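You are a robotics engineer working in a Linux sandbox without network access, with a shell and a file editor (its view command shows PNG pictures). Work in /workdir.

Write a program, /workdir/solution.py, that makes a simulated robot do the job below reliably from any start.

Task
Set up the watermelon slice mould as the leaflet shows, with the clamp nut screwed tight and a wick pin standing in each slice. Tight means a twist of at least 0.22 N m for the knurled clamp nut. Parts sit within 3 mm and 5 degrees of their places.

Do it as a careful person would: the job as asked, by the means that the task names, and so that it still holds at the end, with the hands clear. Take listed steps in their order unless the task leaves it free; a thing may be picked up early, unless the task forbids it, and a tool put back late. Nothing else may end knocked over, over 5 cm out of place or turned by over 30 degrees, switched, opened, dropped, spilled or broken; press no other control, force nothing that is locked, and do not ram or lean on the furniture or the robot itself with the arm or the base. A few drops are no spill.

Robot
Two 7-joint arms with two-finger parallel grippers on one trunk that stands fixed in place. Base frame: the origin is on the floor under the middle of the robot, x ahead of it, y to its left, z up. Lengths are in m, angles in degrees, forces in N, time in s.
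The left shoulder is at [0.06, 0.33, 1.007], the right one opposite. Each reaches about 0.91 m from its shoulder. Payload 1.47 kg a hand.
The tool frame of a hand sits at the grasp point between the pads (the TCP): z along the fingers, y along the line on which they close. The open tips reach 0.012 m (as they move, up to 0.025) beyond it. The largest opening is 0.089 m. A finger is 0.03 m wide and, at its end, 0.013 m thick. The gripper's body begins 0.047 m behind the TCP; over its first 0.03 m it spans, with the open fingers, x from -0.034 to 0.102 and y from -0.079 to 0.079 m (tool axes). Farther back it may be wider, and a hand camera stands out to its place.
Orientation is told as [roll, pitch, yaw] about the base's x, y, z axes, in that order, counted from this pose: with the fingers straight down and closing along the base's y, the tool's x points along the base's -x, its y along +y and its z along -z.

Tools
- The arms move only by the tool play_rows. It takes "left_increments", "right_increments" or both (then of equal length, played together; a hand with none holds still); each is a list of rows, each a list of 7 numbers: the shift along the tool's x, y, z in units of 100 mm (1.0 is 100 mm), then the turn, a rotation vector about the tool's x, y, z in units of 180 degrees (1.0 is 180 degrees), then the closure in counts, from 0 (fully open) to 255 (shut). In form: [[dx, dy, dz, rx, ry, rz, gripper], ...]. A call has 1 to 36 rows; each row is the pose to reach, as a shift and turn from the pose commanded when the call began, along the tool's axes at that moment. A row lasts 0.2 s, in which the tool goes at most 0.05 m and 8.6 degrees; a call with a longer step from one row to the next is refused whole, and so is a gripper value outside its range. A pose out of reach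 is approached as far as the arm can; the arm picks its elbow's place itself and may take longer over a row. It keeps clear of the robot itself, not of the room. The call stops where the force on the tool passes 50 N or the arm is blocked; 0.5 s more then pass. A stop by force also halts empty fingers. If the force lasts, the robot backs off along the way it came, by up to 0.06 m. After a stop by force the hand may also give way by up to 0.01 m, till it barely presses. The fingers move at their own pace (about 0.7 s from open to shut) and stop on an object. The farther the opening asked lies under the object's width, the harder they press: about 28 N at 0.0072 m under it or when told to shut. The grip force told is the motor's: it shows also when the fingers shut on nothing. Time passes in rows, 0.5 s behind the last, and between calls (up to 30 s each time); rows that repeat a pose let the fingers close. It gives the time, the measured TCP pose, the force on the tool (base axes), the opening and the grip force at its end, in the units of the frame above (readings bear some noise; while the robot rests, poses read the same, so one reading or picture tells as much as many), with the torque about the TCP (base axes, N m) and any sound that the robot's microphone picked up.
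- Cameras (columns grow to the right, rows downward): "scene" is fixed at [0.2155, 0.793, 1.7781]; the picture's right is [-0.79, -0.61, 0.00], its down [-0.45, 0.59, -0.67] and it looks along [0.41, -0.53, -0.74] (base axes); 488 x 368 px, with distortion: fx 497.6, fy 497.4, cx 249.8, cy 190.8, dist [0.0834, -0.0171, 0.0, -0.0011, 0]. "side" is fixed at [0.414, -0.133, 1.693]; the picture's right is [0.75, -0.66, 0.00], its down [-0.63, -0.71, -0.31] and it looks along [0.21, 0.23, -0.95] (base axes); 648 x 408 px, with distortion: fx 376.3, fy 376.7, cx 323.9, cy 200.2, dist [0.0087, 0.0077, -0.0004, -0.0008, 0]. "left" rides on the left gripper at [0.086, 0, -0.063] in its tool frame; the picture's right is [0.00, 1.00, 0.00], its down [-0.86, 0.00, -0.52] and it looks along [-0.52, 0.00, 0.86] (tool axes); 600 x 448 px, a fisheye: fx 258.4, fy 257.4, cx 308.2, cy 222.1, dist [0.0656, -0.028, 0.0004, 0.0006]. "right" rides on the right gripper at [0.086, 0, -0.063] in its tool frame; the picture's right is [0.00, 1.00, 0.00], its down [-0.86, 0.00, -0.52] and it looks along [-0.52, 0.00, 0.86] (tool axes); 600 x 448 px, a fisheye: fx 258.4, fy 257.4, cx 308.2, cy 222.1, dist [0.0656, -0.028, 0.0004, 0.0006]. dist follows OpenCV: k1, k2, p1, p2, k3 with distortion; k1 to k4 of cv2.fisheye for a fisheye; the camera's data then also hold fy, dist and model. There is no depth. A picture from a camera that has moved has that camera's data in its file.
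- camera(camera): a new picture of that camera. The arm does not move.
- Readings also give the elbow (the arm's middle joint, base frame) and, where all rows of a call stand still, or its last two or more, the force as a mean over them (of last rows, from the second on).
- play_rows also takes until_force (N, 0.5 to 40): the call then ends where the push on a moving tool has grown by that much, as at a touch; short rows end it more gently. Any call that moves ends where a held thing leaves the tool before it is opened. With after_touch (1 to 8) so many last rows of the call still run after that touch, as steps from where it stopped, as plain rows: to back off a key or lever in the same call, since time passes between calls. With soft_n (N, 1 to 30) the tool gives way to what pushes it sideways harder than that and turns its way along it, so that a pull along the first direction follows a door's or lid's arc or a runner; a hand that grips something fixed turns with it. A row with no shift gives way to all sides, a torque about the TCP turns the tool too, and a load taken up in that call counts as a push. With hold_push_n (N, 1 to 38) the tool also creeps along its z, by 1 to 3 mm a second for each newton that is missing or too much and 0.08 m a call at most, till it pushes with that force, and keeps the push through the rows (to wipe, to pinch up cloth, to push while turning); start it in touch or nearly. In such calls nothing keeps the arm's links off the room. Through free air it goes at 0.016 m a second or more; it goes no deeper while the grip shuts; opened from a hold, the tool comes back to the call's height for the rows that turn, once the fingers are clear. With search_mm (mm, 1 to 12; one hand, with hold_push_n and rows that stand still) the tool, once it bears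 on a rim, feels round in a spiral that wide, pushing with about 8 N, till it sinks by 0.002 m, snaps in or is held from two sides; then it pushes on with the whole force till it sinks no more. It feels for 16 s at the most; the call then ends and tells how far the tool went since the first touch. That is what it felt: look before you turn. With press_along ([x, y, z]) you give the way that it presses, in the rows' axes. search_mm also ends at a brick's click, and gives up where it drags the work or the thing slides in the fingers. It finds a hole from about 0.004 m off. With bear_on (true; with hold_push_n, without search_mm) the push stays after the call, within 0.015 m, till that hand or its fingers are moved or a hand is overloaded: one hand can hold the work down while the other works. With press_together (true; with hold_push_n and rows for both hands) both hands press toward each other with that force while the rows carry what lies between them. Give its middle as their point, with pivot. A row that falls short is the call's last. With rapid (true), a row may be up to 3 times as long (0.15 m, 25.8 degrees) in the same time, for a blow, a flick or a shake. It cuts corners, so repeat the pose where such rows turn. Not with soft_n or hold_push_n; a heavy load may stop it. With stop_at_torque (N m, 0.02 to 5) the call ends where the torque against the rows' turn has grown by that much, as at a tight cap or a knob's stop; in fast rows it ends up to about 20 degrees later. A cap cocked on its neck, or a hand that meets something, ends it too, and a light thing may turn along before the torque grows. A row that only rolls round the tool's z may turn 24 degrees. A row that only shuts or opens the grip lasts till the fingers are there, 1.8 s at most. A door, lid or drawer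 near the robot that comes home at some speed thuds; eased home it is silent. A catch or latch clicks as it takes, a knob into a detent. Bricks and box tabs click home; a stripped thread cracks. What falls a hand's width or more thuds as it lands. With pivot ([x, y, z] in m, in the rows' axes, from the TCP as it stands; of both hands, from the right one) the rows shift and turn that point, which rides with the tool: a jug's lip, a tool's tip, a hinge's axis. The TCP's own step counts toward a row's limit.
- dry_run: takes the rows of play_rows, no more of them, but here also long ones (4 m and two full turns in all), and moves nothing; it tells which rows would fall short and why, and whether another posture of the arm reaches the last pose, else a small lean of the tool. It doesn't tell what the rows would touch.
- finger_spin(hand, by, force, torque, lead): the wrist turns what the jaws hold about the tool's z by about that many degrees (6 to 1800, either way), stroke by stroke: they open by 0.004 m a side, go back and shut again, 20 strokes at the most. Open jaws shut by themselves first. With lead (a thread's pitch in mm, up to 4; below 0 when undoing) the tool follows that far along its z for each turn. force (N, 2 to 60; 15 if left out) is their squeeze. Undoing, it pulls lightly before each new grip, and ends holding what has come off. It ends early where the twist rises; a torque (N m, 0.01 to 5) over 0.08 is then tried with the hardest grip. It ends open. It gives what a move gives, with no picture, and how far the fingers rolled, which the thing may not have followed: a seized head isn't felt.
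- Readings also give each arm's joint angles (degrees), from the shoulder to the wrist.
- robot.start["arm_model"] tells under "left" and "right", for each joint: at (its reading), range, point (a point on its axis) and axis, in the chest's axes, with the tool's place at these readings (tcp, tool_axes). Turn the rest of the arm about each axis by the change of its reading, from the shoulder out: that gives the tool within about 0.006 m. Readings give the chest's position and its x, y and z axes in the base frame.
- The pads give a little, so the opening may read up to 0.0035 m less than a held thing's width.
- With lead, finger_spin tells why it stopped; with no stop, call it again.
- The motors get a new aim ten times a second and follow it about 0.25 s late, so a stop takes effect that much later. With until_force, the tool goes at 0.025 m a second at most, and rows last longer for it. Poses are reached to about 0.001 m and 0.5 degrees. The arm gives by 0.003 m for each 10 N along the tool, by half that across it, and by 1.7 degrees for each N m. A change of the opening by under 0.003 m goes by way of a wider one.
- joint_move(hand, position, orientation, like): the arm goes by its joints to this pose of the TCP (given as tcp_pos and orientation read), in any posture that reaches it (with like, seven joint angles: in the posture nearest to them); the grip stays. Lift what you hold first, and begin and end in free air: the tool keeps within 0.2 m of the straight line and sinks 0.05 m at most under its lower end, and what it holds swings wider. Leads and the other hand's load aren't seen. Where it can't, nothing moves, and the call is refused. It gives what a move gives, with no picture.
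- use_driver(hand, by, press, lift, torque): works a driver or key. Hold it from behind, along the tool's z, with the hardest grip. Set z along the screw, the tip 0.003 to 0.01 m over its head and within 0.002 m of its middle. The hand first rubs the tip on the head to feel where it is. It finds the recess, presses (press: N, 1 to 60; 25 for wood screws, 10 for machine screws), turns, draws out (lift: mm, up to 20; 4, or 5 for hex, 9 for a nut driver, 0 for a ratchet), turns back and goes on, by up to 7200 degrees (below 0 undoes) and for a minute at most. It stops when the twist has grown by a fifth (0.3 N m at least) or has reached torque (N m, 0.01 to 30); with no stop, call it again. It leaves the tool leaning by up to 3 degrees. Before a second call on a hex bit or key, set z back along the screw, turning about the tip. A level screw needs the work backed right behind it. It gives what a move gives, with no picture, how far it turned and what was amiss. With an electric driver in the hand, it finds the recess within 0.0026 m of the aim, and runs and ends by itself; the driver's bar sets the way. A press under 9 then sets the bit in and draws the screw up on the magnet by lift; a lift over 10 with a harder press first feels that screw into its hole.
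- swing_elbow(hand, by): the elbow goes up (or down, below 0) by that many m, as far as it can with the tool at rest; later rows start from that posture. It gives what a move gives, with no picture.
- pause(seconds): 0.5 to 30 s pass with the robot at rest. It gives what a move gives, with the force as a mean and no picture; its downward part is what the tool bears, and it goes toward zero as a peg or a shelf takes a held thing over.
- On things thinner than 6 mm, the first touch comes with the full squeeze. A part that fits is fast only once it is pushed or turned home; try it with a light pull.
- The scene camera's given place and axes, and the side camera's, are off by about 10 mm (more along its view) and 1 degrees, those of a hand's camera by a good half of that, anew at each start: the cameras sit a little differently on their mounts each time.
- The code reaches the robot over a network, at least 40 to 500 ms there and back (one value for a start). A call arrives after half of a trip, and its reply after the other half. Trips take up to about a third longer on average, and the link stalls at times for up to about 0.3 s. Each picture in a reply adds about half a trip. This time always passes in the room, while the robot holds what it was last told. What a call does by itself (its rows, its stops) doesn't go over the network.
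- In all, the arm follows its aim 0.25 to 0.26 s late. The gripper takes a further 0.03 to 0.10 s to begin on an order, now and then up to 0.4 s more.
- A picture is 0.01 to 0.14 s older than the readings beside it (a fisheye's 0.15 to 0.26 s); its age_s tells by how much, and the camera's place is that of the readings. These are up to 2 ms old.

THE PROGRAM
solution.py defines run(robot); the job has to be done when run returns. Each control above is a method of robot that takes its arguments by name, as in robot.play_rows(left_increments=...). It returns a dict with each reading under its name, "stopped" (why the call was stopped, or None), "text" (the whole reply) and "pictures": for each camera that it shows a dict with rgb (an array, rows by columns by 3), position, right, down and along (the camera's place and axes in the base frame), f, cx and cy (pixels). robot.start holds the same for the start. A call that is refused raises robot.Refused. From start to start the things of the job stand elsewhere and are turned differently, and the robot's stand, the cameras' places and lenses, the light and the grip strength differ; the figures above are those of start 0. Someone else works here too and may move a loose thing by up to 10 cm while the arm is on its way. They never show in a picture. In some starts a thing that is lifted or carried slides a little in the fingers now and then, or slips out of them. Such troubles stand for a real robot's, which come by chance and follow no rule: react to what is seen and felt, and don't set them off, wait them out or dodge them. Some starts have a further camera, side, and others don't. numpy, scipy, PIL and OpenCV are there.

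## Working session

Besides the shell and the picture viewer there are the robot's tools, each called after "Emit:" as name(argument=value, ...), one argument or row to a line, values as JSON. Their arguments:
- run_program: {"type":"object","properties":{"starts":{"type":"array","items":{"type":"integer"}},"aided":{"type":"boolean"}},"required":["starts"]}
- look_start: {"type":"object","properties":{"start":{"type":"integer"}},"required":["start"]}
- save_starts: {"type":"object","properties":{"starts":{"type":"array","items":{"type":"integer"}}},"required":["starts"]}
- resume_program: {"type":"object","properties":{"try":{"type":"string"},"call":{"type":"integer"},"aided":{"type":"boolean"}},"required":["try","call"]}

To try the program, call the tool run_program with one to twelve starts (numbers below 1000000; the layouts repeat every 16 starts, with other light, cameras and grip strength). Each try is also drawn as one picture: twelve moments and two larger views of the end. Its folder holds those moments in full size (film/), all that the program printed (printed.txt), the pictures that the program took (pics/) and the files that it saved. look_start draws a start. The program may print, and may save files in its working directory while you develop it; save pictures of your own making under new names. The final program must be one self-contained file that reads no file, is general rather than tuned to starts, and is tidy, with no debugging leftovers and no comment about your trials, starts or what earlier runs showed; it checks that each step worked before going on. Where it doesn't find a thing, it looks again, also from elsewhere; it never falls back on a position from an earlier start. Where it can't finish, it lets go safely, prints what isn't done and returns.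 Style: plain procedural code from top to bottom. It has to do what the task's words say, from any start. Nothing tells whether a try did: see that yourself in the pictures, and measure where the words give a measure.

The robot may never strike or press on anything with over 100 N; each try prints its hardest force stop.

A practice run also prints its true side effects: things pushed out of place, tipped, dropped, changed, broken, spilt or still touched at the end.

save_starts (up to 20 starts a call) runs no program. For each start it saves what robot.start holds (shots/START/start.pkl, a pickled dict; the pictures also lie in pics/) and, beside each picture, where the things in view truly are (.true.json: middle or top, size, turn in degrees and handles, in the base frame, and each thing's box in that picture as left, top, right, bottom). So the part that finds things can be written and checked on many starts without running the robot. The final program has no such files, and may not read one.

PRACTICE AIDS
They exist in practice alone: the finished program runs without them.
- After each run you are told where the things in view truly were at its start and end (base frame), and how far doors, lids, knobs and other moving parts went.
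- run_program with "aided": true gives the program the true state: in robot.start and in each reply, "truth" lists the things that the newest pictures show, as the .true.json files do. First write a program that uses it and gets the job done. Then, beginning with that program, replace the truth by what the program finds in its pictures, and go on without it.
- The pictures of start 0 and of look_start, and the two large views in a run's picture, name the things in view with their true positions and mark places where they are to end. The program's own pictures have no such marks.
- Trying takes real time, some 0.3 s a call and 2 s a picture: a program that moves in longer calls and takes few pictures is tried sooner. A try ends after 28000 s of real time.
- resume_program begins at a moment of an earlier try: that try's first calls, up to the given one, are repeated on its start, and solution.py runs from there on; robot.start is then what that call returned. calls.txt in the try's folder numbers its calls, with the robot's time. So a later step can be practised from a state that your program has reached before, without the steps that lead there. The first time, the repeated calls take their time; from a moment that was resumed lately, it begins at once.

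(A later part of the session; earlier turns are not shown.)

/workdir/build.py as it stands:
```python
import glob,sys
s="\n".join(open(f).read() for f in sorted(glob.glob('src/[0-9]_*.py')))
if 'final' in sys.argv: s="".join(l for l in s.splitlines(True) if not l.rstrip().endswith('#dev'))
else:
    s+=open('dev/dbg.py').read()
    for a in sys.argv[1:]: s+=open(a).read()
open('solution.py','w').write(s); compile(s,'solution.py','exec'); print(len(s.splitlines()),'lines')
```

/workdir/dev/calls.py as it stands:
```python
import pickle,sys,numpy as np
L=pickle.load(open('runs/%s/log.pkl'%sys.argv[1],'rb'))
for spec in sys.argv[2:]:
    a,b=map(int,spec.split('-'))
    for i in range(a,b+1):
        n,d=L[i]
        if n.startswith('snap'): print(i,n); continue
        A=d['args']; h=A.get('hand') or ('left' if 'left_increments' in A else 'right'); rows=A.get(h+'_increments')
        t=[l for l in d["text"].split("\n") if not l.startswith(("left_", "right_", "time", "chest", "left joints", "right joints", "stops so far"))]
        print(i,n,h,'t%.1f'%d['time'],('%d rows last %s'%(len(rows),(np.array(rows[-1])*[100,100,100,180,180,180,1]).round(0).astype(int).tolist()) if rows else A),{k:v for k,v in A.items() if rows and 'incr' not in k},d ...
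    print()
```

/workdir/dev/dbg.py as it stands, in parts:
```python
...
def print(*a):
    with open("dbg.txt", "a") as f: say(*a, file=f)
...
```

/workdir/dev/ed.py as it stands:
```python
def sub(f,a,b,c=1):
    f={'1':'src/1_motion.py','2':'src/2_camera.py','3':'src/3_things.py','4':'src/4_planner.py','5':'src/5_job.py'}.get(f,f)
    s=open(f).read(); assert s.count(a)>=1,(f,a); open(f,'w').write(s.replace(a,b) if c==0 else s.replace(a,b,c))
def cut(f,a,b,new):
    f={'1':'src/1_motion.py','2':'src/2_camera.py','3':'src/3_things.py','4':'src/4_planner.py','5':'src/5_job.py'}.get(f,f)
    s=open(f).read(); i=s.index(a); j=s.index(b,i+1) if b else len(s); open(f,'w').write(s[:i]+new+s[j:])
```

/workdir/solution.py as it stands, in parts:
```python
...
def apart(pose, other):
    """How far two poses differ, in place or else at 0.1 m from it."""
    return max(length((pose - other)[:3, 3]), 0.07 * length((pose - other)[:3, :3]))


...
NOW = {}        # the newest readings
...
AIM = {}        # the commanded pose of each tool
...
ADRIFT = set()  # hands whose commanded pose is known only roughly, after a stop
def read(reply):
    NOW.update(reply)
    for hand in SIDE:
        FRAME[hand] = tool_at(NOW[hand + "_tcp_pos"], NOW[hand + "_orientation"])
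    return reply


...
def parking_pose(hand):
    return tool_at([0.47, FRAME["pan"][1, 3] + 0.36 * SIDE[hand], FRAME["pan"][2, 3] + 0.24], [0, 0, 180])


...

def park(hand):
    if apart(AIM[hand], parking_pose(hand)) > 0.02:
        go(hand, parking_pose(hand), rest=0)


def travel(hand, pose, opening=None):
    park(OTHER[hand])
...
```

```bash
cd /workdir; python3 dev/calls.py 047_start1310 606-618 | cut -c1-230; cat > dev/r7.py <<'E'
import pickle,glob,sys,numpy as np,os,re
for f in sorted(sum([glob.glob('runs/%s_start*/log.pkl'%r) for r in sys.argv[1:]],[])):
    k=int(re.search(r'start(\d+)',f)[1])
    if k%16<13: continue
    L=pickle.load(open(f,'rb')); out=[]; was=True; prev=None
    for i,(n,d) in enumerate(L):
        if 'right_elbow' not in d: continue
        p=d['right_tcp_pos']; at=abs(p[0]-0.47)<0.012 and abs(p[2]-0.979)<0.012
        if at and not was: out.append('%d>%d(%.0f)'%(prev['right_joint angles'][2],d['right_joint angles'][2],1000*d['right_elbow'][1]))
        was=at; prev=d
    print(k,' '.join(out))
E
python3 dev/r7.py 046 047
```

```text
606 play_rows right t1240.2 16 rows last [-79, -25, -93, -21, -51, 6, 255] {} [0.6052, -0.0743, 0.8814] [7.5, -36.8, 102.3] [-12.5, 40.7, 34.0, 86.9, 17.1, 65.1, 82.7] F [-0.8, 0.3, -0.3] w 0.003 
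607 play_rows left t1244.4 17 rows last [103, 477, 16, -37, 9, -22, 175] {} [0.5755, 0.0111, 0.9662] [37.8, 2.3, -157.3] [3.2, 10.9, 25.9, 116.9, 39.3, 27.4, 18.1] F [-0.4, -0.4, -0.7] w 0.0274 
608 joint_move left t1245.3 {'hand': 'left', 'position': [0.5730075430914502, 0.013357916505251848, 0.9631147642851279], 'orientation': [37.62850632147889, 1.803907336675068, -156.90945214925244], 'like': [3.2, 10.9, 25.9, 116.9, 
609 play_rows left t1247.6 2 rows last [-2, 0, 42, 0, 0, 0, 175] {'until_force': 8} [0.5832, -0.0112, 0.9299] [37.8, 1.8, -156.8] [5.9, 17.6, 26.1, 115.0, 38.5, 21.7, 18.7] F [0.3, 0.1, -0.6] w 0.0274 
610 play_rows left t1249.0 4 rows last [0, 0, 8, 0, 0, 0, 175] {'until_force': 6} [0.5847, -0.015, 0.9234] [37.9, 1.8, -156.8] [6.4, 18.8, 26.2, 114.6, 38.4, 20.7, 18.7] F [0.0, -0.4, -0.3] w 0.0274 
611 play_rows left t1250.0 1 rows last [0, 0, 0, 0, 0, 0, 255] {} [0.5847, -0.015, 0.9235] [37.9, 1.8, -156.8] [6.4, 18.8, 26.2, 114.6, 38.4, 20.7, 18.7] F [-0.8, -0.6, -0.1] w 0.012 
612 play_rows right t1251.3 1 rows last [0, 0, 0, 0, 0, 0, 232] {} [0.6052, -0.0744, 0.8815] [7.5, -36.7, 102.3] [-12.5, 40.7, 34.0, 86.9, 17.2, 65.0, 82.7] F [-0.9, -0.4, 0.0] w 0.0082 
613 play_rows right t1252.5 3 rows last [0, 0, -60, 0, 0, 0, 232] {} [0.6206, -0.1072, 0.9289] [7.5, -36.7, 102.2] [-14.4, 39.3, 33.3, 80.3, 17.0, 73.8, 83.2] F [0.0, -0.1, -0.4] w 0.0082 
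614 play_rows right t1253.3 1 rows last [0, 0, 0, 0, 0, 0, 232] {} [0.6205, -0.1075, 0.93] [7.5, -36.7, 102.3] [-14.4, 39.2, 33.3, 80.1, 17.0, 73.9, 83.2] F [-0.9, -0.2, 1.4] w 0.0082 
615 swing_elbow right t1254.3 {'hand': 'right', 'by': 0.2} {} [0.6211, -0.1069, 0.9301] [7.5, -36.8, 102.3] [-8.4, 37.4, 24.5, 79.6, 22.6, 75.4, 80.1] F [-0.2, -0.3, 0.1] w 0.0082 right hand out of reach, approached as far as the 
616 joint_move right t1255.8 {'hand': 'right', 'position': [0.6198294777583385, -0.10827481484652232, 0.9286560302061564], 'orientation': [7.728483124303666, -36.80755387871529, 101.9630804404383], 'like': [21.606459743163157, 35,
617 play_rows right t1258.7 11 rows last [29, 134, -50, -18, 29, -51, 232] {} [0.5105, -0.198, 0.9653] [2.0, -9.9, 159.4] [18.4, 7.4, -4.3, 106.9, 4.7, 75.1, 33.0] F [-0.4, -0.2, -0.1] w 0.0082 
618 play_rows right t1260.3 5 rows last [-28, 45, -7, 0, 10, -21, 232] {} [0.4701, -0.2303, 0.9784] [0.1, 0.1, -179.9] [18.3, -9.5, -4.4, 125.3, -0.9, 64.1, 14.4] F [0.3, -0.4, 0.0] w 0.0082 

1197 5>-2(-332) 11>-1(-331) 8>0(-330) 12>1(-328) 8>1(-329)
1198 3>-4(-332) 8>5(-325) 9>0(-329) 13>1(-325) 9>2(-326) 13>2(-326) 13>3(-326)
1199 1>-7(-342) -10>-25(-350) 8>8(-325) 0>-10(-337) 2>-9(-339) -11>-10(-336) 0>-10(-339) 9>1(-328)
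1213 10>3(-328) 4>-1(-331) 9>0(-325) 7>0(-329) 12>1(-330) 14>2(-326) 10>1(-328)
1214 3>-7(-334) 9>6(-322) 9>0(-331) 8>1(-329)
1215 -2>-12(-337) -3>-14(-343) -16>-34(-362) 8>0(-331)
1309 -1>-9(-334) 12>2(-329) 0>-4(-334) 4>5(-323) 0>0(-330) 12>0(-329) 8>1(-328)
1310 -2>-10(-341) -25>-23(-349) -2>-14(-341) -6>-20(-347) -21>-22(-350) -4>-4(-335) 7>-2(-332) 6>-1(-332) 8>-2(-331)
1311 -7>-7(-336) 1>-8(-334) 0>-3(-332) 7>0(-328) -5>-9(-338) 15>10(-319) -3>-7(-334) -22>-24(-349) 4>0(-330) -4>-8(-338) 16>10(-322) -3>-7(-331) -4>-8(-334) 16>11(-320) -5>-9(-338) 15>10(-319) -4>-8(-338) -22>-25(-349) -4>-8(-335) 1>-7(-334) 14>1(-328) 5>2(-327) 7>2(-326) 9>10(-319) 14>6(-323)
1325 6>-3(-334) -21>-45(-371) -12>-9(-339) 7>-6(-336) -1>-11(-340) 8>1(-327)
1326 0>-9(-336) -22>-48(-367) 10>5(-326) -6>-9(-337) -1>-1(-332) 12>0(-330) 8>0(-327) 12>1(-328) 11>2(-328)
1327 -7>-7(-337) -4>-5(-334) 5>-3(-331) 8>3(-328) -3>-14(-338) -24>-25(-352) 1>1(-329) 9>0(-328)
```

```bash
cd /workdir; python3 - <<'E'
exec(open('dev/ed.py').read())
sub('1','''def park(hand):
    if apart(AIM[hand], parking_pose(hand)) > 0.02:
''','''def park(hand):
    """Draw a hand back. Any twist of the upper arm would grow on that way, so it is taken out first."""
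    if apart(AIM[hand], parking_pose(hand)) > 0.02:
        if abs(NOW[hand + "_joint angles"][2]) > 12:
            ADRIFT.add(hand)
''')
E
python3 build.py final; grep -n "dbg\|#dev\|truth\|open(" solution.py; awk 'length>120' solution.py; python3 - <<'E'
import ast,re
s=open('/workdir/solution.py').read(); t=ast.parse(s)
names=[n.name for n in t.body if isinstance(n,(ast.FunctionDef,ast.ClassDef))]
for n in t.body:
    if isinstance(n,ast.Assign):
        names+=[x.id for tt in n.targets for x in ast.walk(tt) if isinstance(x,ast.Name)]
print([n for n in names if len(re.findall(r'\b'+n+r'\b',s))<2], [n for n in set(names) if names.count(n)>1])
exec(compile(s,'s','exec'),{})
E
grep -n -i "start [0-9]\|trial\|run [0-9]\|earlier run" solution.py; cp solution.py dev/final_b.py
```

```text
1771 lines
[] []
```

```bash
cd /workdir; cat src/2_camera.py src/3_things.py | grep -v "#dev" | head -c 29000
```

```text
# ---------------------------------------------------------------- the hand cameras

CAMERA_AT = np.array([0.086, 0, -0.063])
CAMERA_AXES = np.array([[0, -0.8556, -0.5176], [1, 0, 0], [0, -0.5176, 0.8556]])
MOUNT = {hand: np.zeros(6) for hand in SIDE}    # shift (m) and turn (rad) of each camera on its hand
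BALANCE = {hand: np.ones(3) for hand in SIDE}   # gains that take the colour cast out


def look(hand):
    """A picture, with all that is needed to use it later."""
    picture = ROBOT["link"].camera(camera=hand)["pictures"][hand]
    shot = dict(picture, hand=hand, tool=FRAME[hand], rgb=picture["rgb"].astype(np.float32))
    shot["clear"] = clear_view(shot, NOW[hand + "_grip_width"])
    return shot


def camera_of(shot):
    """Place and axes of the camera."""
    mount = MOUNT[shot["hand"]]
    axes = shot["tool"][:3, :3] @ CAMERA_AXES @ cv2.Rodrigues(mount[3:])[0]
    return apply(shot["tool"], CAMERA_AT + mount[:3]), axes


def lens(shot, angle):
    return np.polyval([*shot["dist"][3::-1], 1], angle * angle)


def project(shot, points):
    eye, axes = camera_of(shot)
    x, y, z = np.moveaxis((points - eye) @ axes, -1, 0)
    off_axis = np.hypot(x, y) + 1e-12
    angle = np.minimum(np.arctan2(off_axis, z), 1.45)
    scale = angle * lens(shot, angle) / off_axis
    return np.stack([shot["cx"] + shot["f"] * scale * x, shot["cy"] + shot["fy"] * scale * y], -1)


def rays(shot, pixels):
    """Lines of sight, in the camera's axes."""
    x, y = (pixels[..., 0] - shot["cx"]) / shot["f"], (pixels[..., 1] - shot["cy"]) / shot["fy"]
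    angle = radius = np.hypot(x, y) + 1e-12
    for _ in range(6):
        angle = radius / lens(shot, angle)
    return np.stack([x / radius * np.sin(angle), y / radius * np.sin(angle), np.cos(angle)], -1)


def meet_level(shot, sight, z):
    eye, axes = camera_of(shot)
    way = sight @ axes.T
    return eye + way * (z - eye[2]) / way[:, 2:]


def sample(image, pixels):
    where = np.resize(pixels, (pixels.size // 512 + 1, 256, 2)).astype(np.float32)
    values = cv2.remap(image, where, None, cv2.INTER_LINEAR).reshape(-1, *image.shape[2:])
    return values[:pixels.size // 2].reshape(pixels.shape[:-1] + image.shape[2:])


def paint(image, pixels, value):
    cv2.fillConvexPoly(image, cv2.convexHull(np.round(pixels * 8).astype(np.int32)), value, shift=3)


def tip_reach(opening):
    """How far the finger tips stand out beyond the TCP."""
    return np.interp(opening, [0.033, 0.046, 0.067, 0.089], [0.025, 0.0233, 0.0193, 0.012])


def clear_view(shot, opening):
    """1 where the picture shows the room, 0 on the gripper and outside the lens."""
    v, u = np.indices(shot["rgb"].shape[:2])
    clear = (np.hypot(u - shot["cx"], v - shot["cy"]) < 1.12 * shot["f"]).astype(np.float32)
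    clear[:2] = clear[-2:] = 0
    pad, tip = opening / 2, tip_reach(opening)
    finger = [box((-0.016, 0.016), (pad - 0.0005, pad + 0.009), (tip - 0.039, tip + 0.001), 0.01),
              box((-0.01, 0.01), (pad, pad + 0.015), (tip - 0.039, tip + 0.001), 0.01),
              box((-0.021, 0.021), (pad - 0.002, pad + 0.024), (tip - 0.05, tip - 0.027), 0.01),
              box((-0.022, 0.022), (pad - 0.004, pad + 0.045), (-0.06, tip - 0.042), 0.01)]
    body = box((-0.03, 0.034), (-0.075, 0.075), (-0.06, -0.046), 0.01)
    for piece in [body] + finger + [points * [1, -1, 1] for points in finger]:
        paint(clear, project(shot, apply(shot["tool"], piece)), 0)
    return clear


def view_pose(hand, target, tilt, spin, distance, aside=0.0):
    """A tool pose whose camera has the target in front of it."""
    sight = CAMERA_AXES @ [aside, -0.2, 1]
    pose = tool_at((0, 0, 0), [0, tilt, bearing(hand, target) + 180 + spin])
    pose = shifted(pose, target - apply(pose, CAMERA_AT + distance * sight / length(sight)))
    return raised(within_reach(hand, pose, target, 0.625), 0.1)


def view(hand, target, *how):
    travel(hand, view_pose(hand, target, *how))
    return look(hand)


# ---------------------------------------------------------------- the pan

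RIM_RADIUS, RIM_HEIGHT, PAN_FLOOR = 0.0772, 0.047, 0.015
GLARE = {"rim": 0.0}    # how much larger the bright rim looks than it is
MAT_COLOUR = np.array([0.82, 1.0, 0.92])
CALIBRATION_VIEWS = [(35, -95, 0.19), (5, -60, 0.17), (10, 0, 0.26, 0.45), (8, 0, 0.19, -0.45), (35, 95, 0.19)]


def level_grid(middle, half, step):
    across = np.arange(-round(half / step), round(half / step) + 1) * step
    return middle + grid(across, across, [0.0])[:, :, 0]


def rings(middle, angles, radii):
    return middle + np.array([level(a) for a in angles])[:, None] * np.asarray(radii)[:, None]


def ring_scores(shot, image, places, step, radius, faint):
    """How well a bright disc of this radius, round each place of a level grid, fits an image."""
    pixels = project(shot, places)
    slopes = np.gradient(cv2.GaussianBlur(sample(image, pixels), (0, 0), 1.2))
    weight = sample(shot["clear"], pixels) / (np.hypot(*slopes) + faint)
    around = level_grid(np.zeros(3), radius + 3 * step, step)
    distance = length(around, axis=2) + 1e-9
    ring = np.exp(-0.5 * ((distance - radius) / step) ** 2)
    return -sum(cv2.filter2D(slopes[i] * weight, -1, ring * around[..., i] / distance / ring.sum(),
                             borderType=cv2.BORDER_CONSTANT) for i in (0, 1))


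def search_rim(shots, middle, half, heights, step):
    """Score and middle of the best rim near a place. Several pictures may disagree a little."""
    best = (-1.0, middle)
    for height in heights:
        places = level_grid(middle + height * UP, half + RIM_RADIUS, step)
        scores = [ring_scores(shot, np.log(shot["rgb"].min(2) + 20), places, step, RIM_RADIUS, 0.02) for shot in shots]
        score = np.mean([ndimage.maximum_filter(s, 3 * len(shots) - 2) for s in scores], 0)
        if score.max() > best[0]:
            best = score.max(), places.reshape(-1, 3)[score.argmax()]
    return best


def slot_heading(shot, middle, near):
    """The heading of the pan, within 30 degrees of near, from the six slots in its wall."""
    angles = near + np.arange(0, 360, 0.5)
    pixels = project(shot, rings(middle, angles, np.linspace(0.071, 0.073, 4)))
    pale = np.log(sample(shot["rgb"].min(2), pixels).mean(1) + 20)
    seen = ndimage.gaussian_filter1d(sample(shot["clear"], pixels).min(1), 8, mode="wrap") > 0.97
    dip = ndimage.gaussian_filter1d(pale, 10, mode="wrap") - ndimage.gaussian_filter1d(pale, 2, mode="wrap")
    return angles[np.clip(dip * seen, 0, 0.15).reshape(6, -1).sum(0).argmax()] - 30


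def rim_edge(shot, middle, reach):
    """Lines of sight to the outer edge of the rim."""
    pixels = project(shot, rings(middle, range(0, 360, 3), RIM_RADIUS + np.arange(-reach, reach, 0.0001)))
    colours = sample(shot["rgb"], pixels)
    fall = -ndimage.gaussian_filter1d(colours.min(2), 5, axis=1, order=1, mode="nearest")
    line, at = np.arange(len(fall)), fall.argmax(1)
    inner = colours[line, np.maximum(at - 12, 0)]
    good = (at > 4) & (at < fall.shape[1] - 5) & (fall[line, at] > 0.9) & (inner.min(1) > 0.72 * inner.max(1))
    good &= sample(shot["clear"], pixels).min(1) > 0.99
    return rays(shot, pixels[line, at][good])


def rim_slots(shot, middle, yaw, reach):
    """Lines of sight to the middles of the wall slots, and their angles in the pan."""
    across = np.arange(-reach - 0.006, reach + 0.006, 0.0001)[:, None, None]
    found, angles = [], []
    for angle in range(30, 360, 60):
        strip = rings(middle, [yaw + angle], np.linspace(0.0712, 0.0724, 4)) + across * level(yaw + angle + 90)
        pixels = project(shot, strip)
        pale = sample(shot["rgb"].min(2), pixels).mean(1)
        slope = ndimage.gaussian_filter1d(pale, 4, order=1, mode="nearest")
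        pair = np.minimum(-slope[:-46], slope[46:])
        at = pair.argmax() + 23
        if pair.max() < 0.5 or sample(shot["clear"], pixels).min() < 0.99 or not 45 < at < len(pale) - 45:
            continue
        dark = pale[at - 15:at + 15].min()
        sides = [np.flatnonzero(run <= dark + 0.6 * (np.median(run[-12:]) - dark))
                 for run in (pale[at:at + 45], pale[at:at - 45:-1])]
        if all(len(side) for side in sides) and 25 < sides[0][-1] + sides[1][-1] < 68:
            found.append(pixels[at + (sides[0][-1] - sides[1][-1]) // 2].mean(0))
            angles.append(angle)
    return rays(shot, np.reshape(found, (-1, 2))), np.array(angles)


def rim_marks(shot, middle, yaw, reach):
    return (rim_edge(shot, middle, reach), *rim_slots(shot, middle, yaw, reach))


def rim_misfit(shot, marks, middle, yaw):
    edge, slots = (meet_level(shot, sight, middle[2]) - middle for sight in marks[:2])
    angles = np.radians(yaw + marks[2])
    return np.r_[(length(edge, axis=1) - RIM_RADIUS - GLARE["rim"]) / 0.0006,
                 (slots[:, 1] * np.cos(angles) - slots[:, 0] * np.sin(angles)) / 0.0004]


def calibrate(shots, rough):
    """Work out where the pan is and how the cameras sit, from pictures of its rim."""
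    def misfit(x):
        MOUNT.update(left=x[:6], right=x[6:12])
        GLARE["rim"] = x[16]
        parts = [rim_misfit(shot, found, x[12:15], math.degrees(x[15])) for shot, found in zip(shots, marks)]
        return np.concatenate(parts + [x[:12] / 0.011, [x[16] / 0.0002]])

    middles = [search_rim([shot], rough, 0.03, np.arange(-0.03, 0.031, 0.005), 0.0015)[1] for shot in shots]
    yaw = np.median([slot_heading(shot, middle, 0) for shot, middle in zip(shots, middles)])
    marks = [rim_marks(shot, middle, yaw, 0.004) for shot, middle in zip(shots, middles)]
    x = np.r_[np.zeros(12), np.median(middles, 0), math.radians(yaw), 0]
    for _ in range(3):
        x = least_squares(misfit, x, loss="soft_l1", x_scale=1e-3).x
        errors = misfit(x)
        marks = [rim_marks(shot, x[12:15], math.degrees(x[15]), 0.002) for shot in shots]
    FRAME["pan"] = pose_at(x[12:15] - RIM_HEIGHT * UP, [0, 0, math.degrees(x[15])])
    for hand in SIDE:
        mat = apply(FRAME["pan"], box((0.11, 0.19), (-0.25, 0.25), (0, 0), 0.01))
        colours = np.vstack([sample(shot["rgb"], project(shot, mat))[sample(shot["clear"], project(shot, mat)) > 0.99]
                             for shot in shots if shot["hand"] == hand])
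        BALANCE[hand] = MAT_COLOUR / np.median(colours / (colours[:, 1:2] + 1e-6), 0)
    return (np.abs(errors) < 0.7).sum() > 70 * len(shots)


def track_pan(shot):
    """Follow the pan, which lies loose on the board. Tells whether it was seen."""
    middle, yaw = apply(FRAME["pan"], RIM_HEIGHT * UP), heading(FRAME["pan"][:, 0])
    for search in (0, 0.12):
        if search:
            score, middle = search_rim([shot], middle, search, [0], 0.0015)
            if score < 0.4:
                break
        yaw = max(yaw, slot_heading(shot, middle, yaw), key=lambda yaw: len(rim_slots(shot, middle, yaw, 0.002)[1]))
        x = np.zeros(3)
        for reach in (0.004, 0.002):
            marks = rim_marks(shot, middle + [x[0], x[1], 0], yaw + x[2], reach)
            fit = least_squares(lambda x: np.r_[rim_misfit(shot, marks, middle + [x[0], x[1], 0], yaw + x[2]),
                                                x / [0.002, 0.002, 0.6]],
                                x, loss="cauchy", f_scale=0.7, x_scale=[1e-3, 1e-3, 1])
            x = fit.x
        if (np.abs(fit.fun) < 0.8).sum() > 30:
            FRAME["pan"] = pose_at(middle + [x[0], x[1], -RIM_HEIGHT], [0, 0, yaw + x[2]])
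            return True
    return False


# ---------------------------------------------------------------- the things of the job

# Convex pieces. The first piece of a part is the one that shows its colour best.
SHAPES = {
    "core": [cylinder(0.0167, 0, 0.032)],
    "divider": [box((-0.03, 0.03), (-0.001, 0.001), (0, 0.032)), box((-0.012, 0.012), (-0.001, 0.001), (0.032, 0.048))],
    "nut": [cylinder(0.016, 0.02, 0.038), cylinder(0.019, 0, 0.003), cylinder(0.008, 0.003, 0.02)],
    "pin": [cylinder(0.006, 0.049, 0.06)],
    "board": [box((-0.02, 0.06), (0.11, 0.32), (0, 0.0145)), box((-0.065, 0.025), (-0.286, -0.144), (0, 0.019))],
}
DESK = -0.009
ROUND_THE_BOARD = [
    box((-0.5, 0.6), (-0.8, 0.8), (DESK, DESK)),
    box((-0.105, 0.205), (-0.35, 0.35), (DESK, 0)),
    box((-0.6, 0.6), (-0.8, -0.57), (0, 0.6)),      # the wall beside the desk
    *[box((0.23 + 0.012 * k, 0.5), (-0.4, 0.4), (0, 0.012 + 0.021 * k)) for k in range(12)],    # the leaflet
]
PAN_PIECES = [
    cylinder(0.075, 0, PAN_FLOOR), cylinder(0.006, 0, 0.058),
    *[rings(RIM_HEIGHT * UP, [a, a + 15], [0.0703, 0.0778]).reshape(-1, 3) for a in range(0, 360, 15)],
]
STORES = {
    "divider": [pose_at((0.02, 0.125 + 0.036 * k, 0)) for k in range(6)],
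    "pin": [pose_at((x, y, 0)) for y in (-0.16, -0.215, -0.27) for x in (0.01, -0.05)],
}
SEATS = {
    "core": [pose_at(PAN_FLOOR * UP, [0, 0, 30])],
    "divider": [pose_at(0.0425 * level(a) + PAN_FLOOR * UP, [0, 0, a]) for a in (270, 330, 30, 90, 210, 150)],
    "nut": [pose_at(0.0547 * UP)],
    "pin": [pose_at(0.048 * level(a) + 0.005 * UP) for a in (60, 120, 0, 180, 300, 240)],
}
END_FOR_END = pose_at(0.032 * UP, [180, 0, 0])      # turns the core over in its place
BOARD = {"kind": "board"}
PARTS = []      # each has its kind, its sockets, the frame that it is on, its pose there, and the grasps that failed


def list_parts():
    """The parts in the order of the leaflet. Dividers and pins stand in racks; the core and the nut lie anywhere."""
    for kind, seats in SEATS.items():
        for seat, store in zip(seats, STORES.get(kind, [None])):
            part = dict(kind=kind, sockets={"pan": seat}, on=None, pose=np.eye(4), failed=[], tumbled=False,
                        tight=False)
            if store is not None:
                part.update(sockets={"pan": seat, "board": store}, on="board", pose=store)
            yield part


def parts_of(kind):
    return [part for part in PARTS if part["kind"] == kind]


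def seated(kind):
    return [part for part in parts_of(kind) if part["on"] == "pan"]


def pose_of(part):
    """Where a part is. One that is on no frame has been mislaid; this is where it was last."""
    return FRAME[part["on"] or "room"] @ part["pose"]


def note_pose(part, frame, pose):
    part.update(on=frame, pose=inverse(FRAME[frame]) @ pose)


def middle_of(kind, pose):
    return apply(pose, SHAPES[kind][0].mean(0))


def pieces_of(kind, pose):
    return [apply(pose, piece) for piece in SHAPES[kind]]


def surroundings(part):
    """The convex pieces of everything that lies on the desk, but for this part."""
    pieces = [apply(FRAME["board"], piece) for piece in ROUND_THE_BOARD]
    pieces += [apply(FRAME["pan"], piece) for piece in PAN_PIECES]
    if part is not BOARD:
        pieces += pieces_of("board", FRAME["board"])
    for other in PARTS:
        if other is not part and other["on"] in ("pan", "board", "room"):
            pieces += pieces_of(other["kind"], pose_of(other))
    return pieces


def map_cell(points):
    return (points[..., :2] - [0.1, -0.9]) / 0.0015


def height_map(part):
    heights = np.zeros((1200, 800), np.float32)
    for piece in sorted(surroundings(part), key=lambda piece: piece[:, 2].max()):
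        paint(heights, map_cell(piece), float(piece[:, 2].max()))
    return heights


def ground(heights, points):
    cell = np.clip(np.round(map_cell(points)).astype(int), 0, [799, 1199])
    return heights[cell[..., 1], cell[..., 0]]


def in_sight(shot, points, heights):
    way = camera_of(shot)[0] - points
    way /= length(way, axis=-1, keepdims=True)
    seen = sample(shot["clear"], project(shot, points)) > 0.99
    for distance in np.r_[0.002:0.04:0.002, 0.04:0.1:0.003]:
        probe = points + distance * way
        seen &= probe[..., 2] > ground(heights, probe)
    return seen


# ---------------------------------------------------------------- seeing parts

# How far a pose may be off: three shifts, then three turns.
STANDING = np.array([0.006, 0.006, 0, 0, 0, 6])
SLOTTED = np.array([0.0002, 0.0002, 0.0001, 3, 3, 0.2])
SEATED = np.array([0.0005, 0.0005, 0.002, 3, 3, 1])
ANYHOW = np.array([0.01, 0.01, 0.01, 20, 20, 20])


def belonging(shot, kind):
    """For each pixel, from 0 to 1, how clearly it has the colour of this kind of thing."""
    if kind not in shot:
        r, g, b = np.moveaxis(np.log(cv2.GaussianBlur(shot["rgb"], (0, 0), 0.7) * BALANCE[shot["hand"]] + 8), 2, 0)
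        red, yellow = r - g, g - b
        dark = np.percentile(g[shot["clear"] > 0], 70) - g
        margins = {"core": [(red - yellow - 0.22) / 0.25],
                   "divider": [(yellow - red - 0.52) / 0.35, (0.04 - red) / 0.15],
                   "pin": [(yellow - 0.6) / 0.35, (red + 0.04) / 0.15],
                   "nut": [(dark - 0.45) / 0.25, (0.15 - abs(red)) / 0.08, (0.17 - abs(yellow)) / 0.08],
                   "board": [(red - 0.05) / 0.2, (yellow - 0.15) / 0.15, (0.7 - yellow) / 0.2]}[kind]
        shot[kind] = np.clip(0.5 + np.min(margins, 0), 0, 1).astype(np.float32)
    return shot[kind]


def contour(shot, piece):
    """Points all round the outline of a convex piece, as the camera sees it."""
    eye, axes = camera_of(shot)
    local = (piece - eye) @ axes
    order = cv2.convexHull(np.float32(1000 * local[:, :2] / np.maximum(local[:, 2:], 0.01)), returnPoints=False)[:, 0]
    corners = piece[np.r_[order, order[0]]]
    along = np.r_[0, np.cumsum(length(np.diff(project(shot, corners), axis=0), axis=1))]
    marks = np.linspace(0, along[-1], max(8, round(along[-1] / 1.5)), endpoint=False)
    return np.stack([np.interp(marks, along, corners[:, i]) for i in range(3)], -1)


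def silhouette(shot, pieces):
    mask = np.zeros(shot["clear"].shape, np.float32)
    for piece in pieces:
        paint(mask, project(shot, contour(shot, piece)), 1)
    return mask


def look_alikes(shot, part):
    """Where the picture shows other known parts of the same kind. Pins may lean out of their places."""
    others = [other for other in parts_of(part["kind"]) if other is not part and other["on"]]
    mask = silhouette(shot, [piece for other in others for piece in pieces_of(other["kind"], pose_of(other))])
    return cv2.dilate(mask, cv2.getStructuringElement(cv2.MORPH_ELLIPSE, (13, 13) if part["kind"] == "pin" else (3, 3)))


def outline_edges(shot, kind, pose, heights, others, reach):
    """Visible points of a part's outline, their outward directions, and how far out the picture has the edge."""
    pieces = pieces_of(kind, pose)
    loops = [contour(shot, piece) for piece in pieces]
    along = np.vstack([np.roll(project(shot, loop), -1, 0) - np.roll(project(shot, loop), 1, 0) for loop in loops])
    outward = along[:, ::-1] * [1, -1] / (length(along, axis=1, keepdims=True) + 1e-9)
    points = np.vstack(loops)
    outside = project(shot, points) + 2.5 * outward
    usable = (sample(silhouette(shot, pieces) + others, outside) < 0.5) & (sample(shot["clear"], outside) > 0.99)
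    usable &= in_sight(shot, points, heights)
    points, outward = points[usable], outward[usable]
    offsets = np.arange(-reach - 2, reach + 2.1, 0.2)
    pixels = project(shot, points)[:, None] + offsets[:, None] * outward[:, None]
    ends = -5 * ndimage.gaussian_filter1d(sample(belonging(shot, kind), pixels), 4, 1, 1, mode="nearest")
    ends *= ndimage.minimum_filter1d(sample(shot["clear"], pixels), 15, 1) * (np.abs(offsets) <= reach + 0.5)
    rough = offsets[(ends * (1 - 0.5 * np.abs(offsets) / (reach + 2))).argmax(1)]
    sharpness = length(ndimage.gaussian_filter1d(sample(shot["rgb"], pixels), 3, 1, 1, mode="nearest"), axis=2)
    edge = offsets[(sharpness * np.exp(-0.5 * ((offsets - rough[:, None]) / 1.3) ** 2)).argmax(1)]
    return points, outward, np.where(ends.max(1) > 0.1, edge, np.nan)


def matches(shots, part, pose):
    """For each picture: the visible points of the outline, and the share of them that it bears out."""
    heights = height_map(part)
    edges = [outline_edges(shot, part["kind"], pose, heights, look_alikes(shot, part), 3)[2] for shot in shots]
    return np.array([(len(edge), (np.abs(edge) < 1.3).sum() / max(1, len(edge))) for edge in edges])


def fit(shots, part, pose, spread, reaches=(10, 5, 3, 2), about=None):
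    """The pose near this one whose outline fits the pictures best. The spread is in the axes of about."""
    def changed(x):
        return about @ pose_at(x[:3] * spread[:3], x[3:] * spread[3:]) @ inverse(about) @ pose

    def misfit(x):
        now = changed(x)
        errors = np.concatenate([((project(shot, apply(now, points)) - pixels) * outward).sum(1)
                                 for shot, points, outward, pixels in edges]) / tolerance
        return np.r_[np.sign(errors) * np.sqrt(np.log1p(errors ** 2)) * 0.5, x]

    about = pose if about is None else about
    heights, others, x = height_map(part), [look_alikes(shot, part) for shot in shots], np.zeros(6)
    for reach in reaches:
        edges, tolerance = [], 0.3 * reach
        for shot, mask in zip(shots, others):
            points, outward, edge = outline_edges(shot, part["kind"], changed(x), heights, mask, reach)
            points, outward, edge = (values[np.isfinite(edge)] for values in (points, outward, edge))
            edges.append((shot, apply(inverse(changed(x)), points), outward,
                          project(shot, points) + edge[:, None] * outward))
        x = least_squares(misfit, x, max_nfev=6).x
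    return changed(x)


def fit_pin(shot, upright):
    """The pose of a pin that leans in its hole, from the bright top of its head; None if that is not seen."""
    r, g, b = np.moveaxis(shot["rgb"] * BALANCE[shot["hand"]], 2, 0)
    places = level_grid(apply(upright, 0.059 * UP), 0.017, 0.0002)
    scores = ring_scores(shot, np.float32(np.minimum(r, g) - 0.7 * b), places, 0.0002, 0.006, 15)
    top = places.reshape(-1, 3)[scores.argmax()]
    if scores.max() < 0.17:
        return None
    return turned(upright, np.degrees(np.cross(UP, top - upright[:3, 3]) / 0.06), upright[:3, 3])


def fit_core_face(shots, pose):
    """The pose of the core from the grooves and the bore in its top face."""
    face = level_grid(0.032 * UP, 0.018, 0.0006).reshape(-1, 3)
    face = face[length(face[:, :2], axis=1) < 0.018]
    spokes = face @ np.array([level(a) for a in range(0, 360, 30)]).T
    groove = ((spokes[:, ::2] > 0.0123) & (np.abs(np.roll(spokes, 3, 1)[:, ::2]) < 0.0021)).any(1)
    solid = ~groove & (spokes[:, 1::2].max(1) > 0.0066) & (length(face[:, :2], axis=1) < 0.0165)
    redness = [cv2.GaussianBlur(shot["rgb"][..., 0] - shot["rgb"][..., 1], (0, 0), 0.7) for shot in shots]

    def misfit(x):
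        points = apply(pose @ pose_at([x[0] / 1000, x[1] / 1000, 0], [0, 0, x[2]]), face)
        seen = [sample(image, project(shot, points)) for shot, image in zip(shots, redness)]
        return np.concatenate([(s - s.mean()) / (s.std() + 1) - (solid - solid.mean()) / solid.std() for s in seen])

    x = min(([0, 0, yaw] for yaw in range(-30, 30, 3)), key=lambda x: length(misfit(x)))
    x = minimize(lambda x: length(misfit(x)), x, method="Nelder-Mead",
                 options={"initial_simplex": x + np.diag([1, 1, 3, 0])[:, :3], "xatol": 0.03}).x
    return pose @ pose_at([x[0] / 1000, x[1] / 1000, 0], [0, 0, x[2]])


def bevel_shine(shot, pose):
    """How much the edges of the core's upper face shine. Its top end is bevelled; its foot is plain."""
    red = np.log(cv2.GaussianBlur(shot["rgb"][..., 0], (0, 0), 0.7) + 8)
    ridges = cv2.morphologyEx(red, cv2.MORPH_TOPHAT, cv2.getStructuringElement(cv2.MORPH_ELLIPSE, (5, 5)))
    face = apply(pose, rings(0.032 * UP, range(0, 360, 2), np.arange(0.0065, 0.0135, 0.0004)))
    return np.percentile(sample(ridges, project(shot, face)), 99)


def evidence(shots, part, points):
    """For each point: the pictures that show the part's colour there, less twice those that show none."""
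    heights = height_map(part)
    coloured, known = [], []
    for shot in shots:
        pixels, others = project(shot, points), look_alikes(shot, part)
        image = cv2.dilate(belonging(shot, part["kind"]), np.ones((3, 3))) * shot["clear"]
        known.append(sample(cv2.dilate(others, np.ones((3, 3))), pixels) > 0.5)
        coloured.append(sample(image, pixels) > 0.5)
    likely = (np.sum(coloured, 0) >= min(2, len(shots))) & (points[..., 2] > ground(heights, points) - 0.001)
    score = np.full(likely.shape, -2.0)
    score[likely] = sum(np.where(yes, 1, -2.0)[likely] * ~unsure[likely] * in_sight(shot, points[likely], heights)
                        for shot, yes, unsure in zip(shots, coloured, known))
    return score


def sightings(shots, part):
    """Places on the desk where the pictures agree on the part's colour, the clearest first."""
    points = apply(FRAME["board"], grid(np.arange(-0.14, 0.24, 0.004), np.arange(-0.56, 0.44, 0.004),
                                        np.arange(DESK + 0.001, 0.075, 0.0045)))
    score = evidence(shots, part, points)
    labels, count = ndimage.label(score >= 2, np.ones((3, 3, 3)))
    blobs = sorted(range(1, count + 1), key=lambda i: -((score[labels == i] - 1) ** 2).sum())
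    return [np.average(points[labels == i], 0, (score[labels == i] - 1) ** 2) for i in blobs[:4]]


def fit_quality(shots, part, pose):
    """From 0 to 1: how well a pose explains both the edges and the colour in the pictures."""
    counts, shares = matches(shots, part, pose).T
    inside = near = 1e-9
    for shot in shots:
        mask = cv2.dilate(silhouette(shot, pieces_of(part["kind"], pose)), np.ones((3, 3)))
        colour = (belonging(shot, part["kind"]) > 0.7) * shot["clear"] * (1 - look_alikes(shot, part))
        inside += (colour * mask).sum()
        near += (colour * cv2.dilate(mask, np.ones((21, 21)))).sum()
    return counts @ shares / (counts.sum() + 20) * inside / near


def search_pose(shots, part, place):
    """The pose of a part that stands, leans or lies about this place, and its quality."""
    def cover(pose):
        return sum((silhouette(shot, pieces_of(kind, pose)) * gain).sum() for shot, gain in zip(shots, gains))

    kind, across = part["kind"], np.arange(-0.05, 0.0501, 0.002)
    cloud = place + grid(across, across, across)
    score = evidence(shots, part, cloud)
    body = np.vstack([piece.mean(0) + (piece - piece.mean(0)) * share
                      for piece in SHAPES[kind] for share in (0.3, 0.6, 0.9)]) - SHAPES[kind][0].mean(0)
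    spots = np.argwhere(score >= max(2, 0.6 * score.max()))
    spots = spots[::len(spots) // 250 + 1]
    guesses = []
    for tilt in range(0, 181 if len(spots) else 0, 15):
        for yaw in np.linspace(0, 360, max(1, round(20 * math.sin(math.radians(tilt)))), endpoint=False):
            for spin in range(0, 180, 15) if kind == "divider" else [0]:
                pose = pose_at(angles=[0, tilt, yaw]) @ pose_at(angles=[0, 0, spin])
                cells = np.clip(spots[:, None] + np.round(apply(pose, body) / 0.002).astype(int), 0, len(across) - 1)
                worth = score[tuple(cells.T)].mean(0)
                spot = cloud[tuple(spots[worth.argmax()])]
                guesses.append((worth.max(), shifted(pose, spot - middle_of(kind, pose))))
    guesses = [pose for _, pose in sorted(guesses, key=lambda guess: -guess[0])[:300]]
    gains = [(2 * belonging(shot, kind) - 1) * shot["clear"] * (1 - look_alikes(shot, part)) for shot in shots]
    tried, best = [], (None, 0.0)
    for pose in itertools.chain(*zip(guesses, sorted(guesses, key=cover, reverse=True))):
        if len(tried) < 16 and all(length((pose - other)[:3, :3]) > 0.55 for other in tried):
            tried.append(pose)
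            pose = fit(shots, part, pose, ANYHOW, (8, 5, 3), pose_at(middle_of(kind, pose)))
            best = max(best, (pose, fit_quality(shots, part, pose)), key=lambda found: found[1])
    return best


def shaft_scores(shots, part, head, ways):
    """From 0 to 1: how clearly the pictures show a thin shaft that runs from the head in each direction."""
    heights, score, weight = height_map(part), 0, 12
    points = head + ways[:, None] * np.linspace(0.008, 0.054, 24)[:, None]
    for shot in shots:
        image = np.log(cv2.GaussianBlur(shot["rgb"], (0, 0), 0.6) + 15)
        across = np.cross(ways[:, None], points - camera_of(shot)[0])
        across *= 0.003 / (length(across, axis=2, keepdims=True) + 1e-9)
        left, middle, right = (sample(image, project(shot, points + side * across)) for side in (-1, 0, 1))
        ridge = length(middle - (left + right) / 2, axis=2) - length(left - right, axis=2) / 2
        seen = in_sight(shot, points, heights) & (sample(belonging(shot, "pin"), project(shot, points)) < 0.5)
        score, weight = score + (np.tanh(ridge / 0.3) * seen).sum(1), weight + seen.sum(1)
    tips = points[:, -1]
    holes = np.array([(FRAME[frame] @ socket)[:3, 3] for pin in parts_of("pin")
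                      for frame, socket in pin["sockets"].items() if pin["on"] != frame])
    in_hole = (length(tips[:, None, :2] - holes[:, :2], axis=2) < 0.004).any
```

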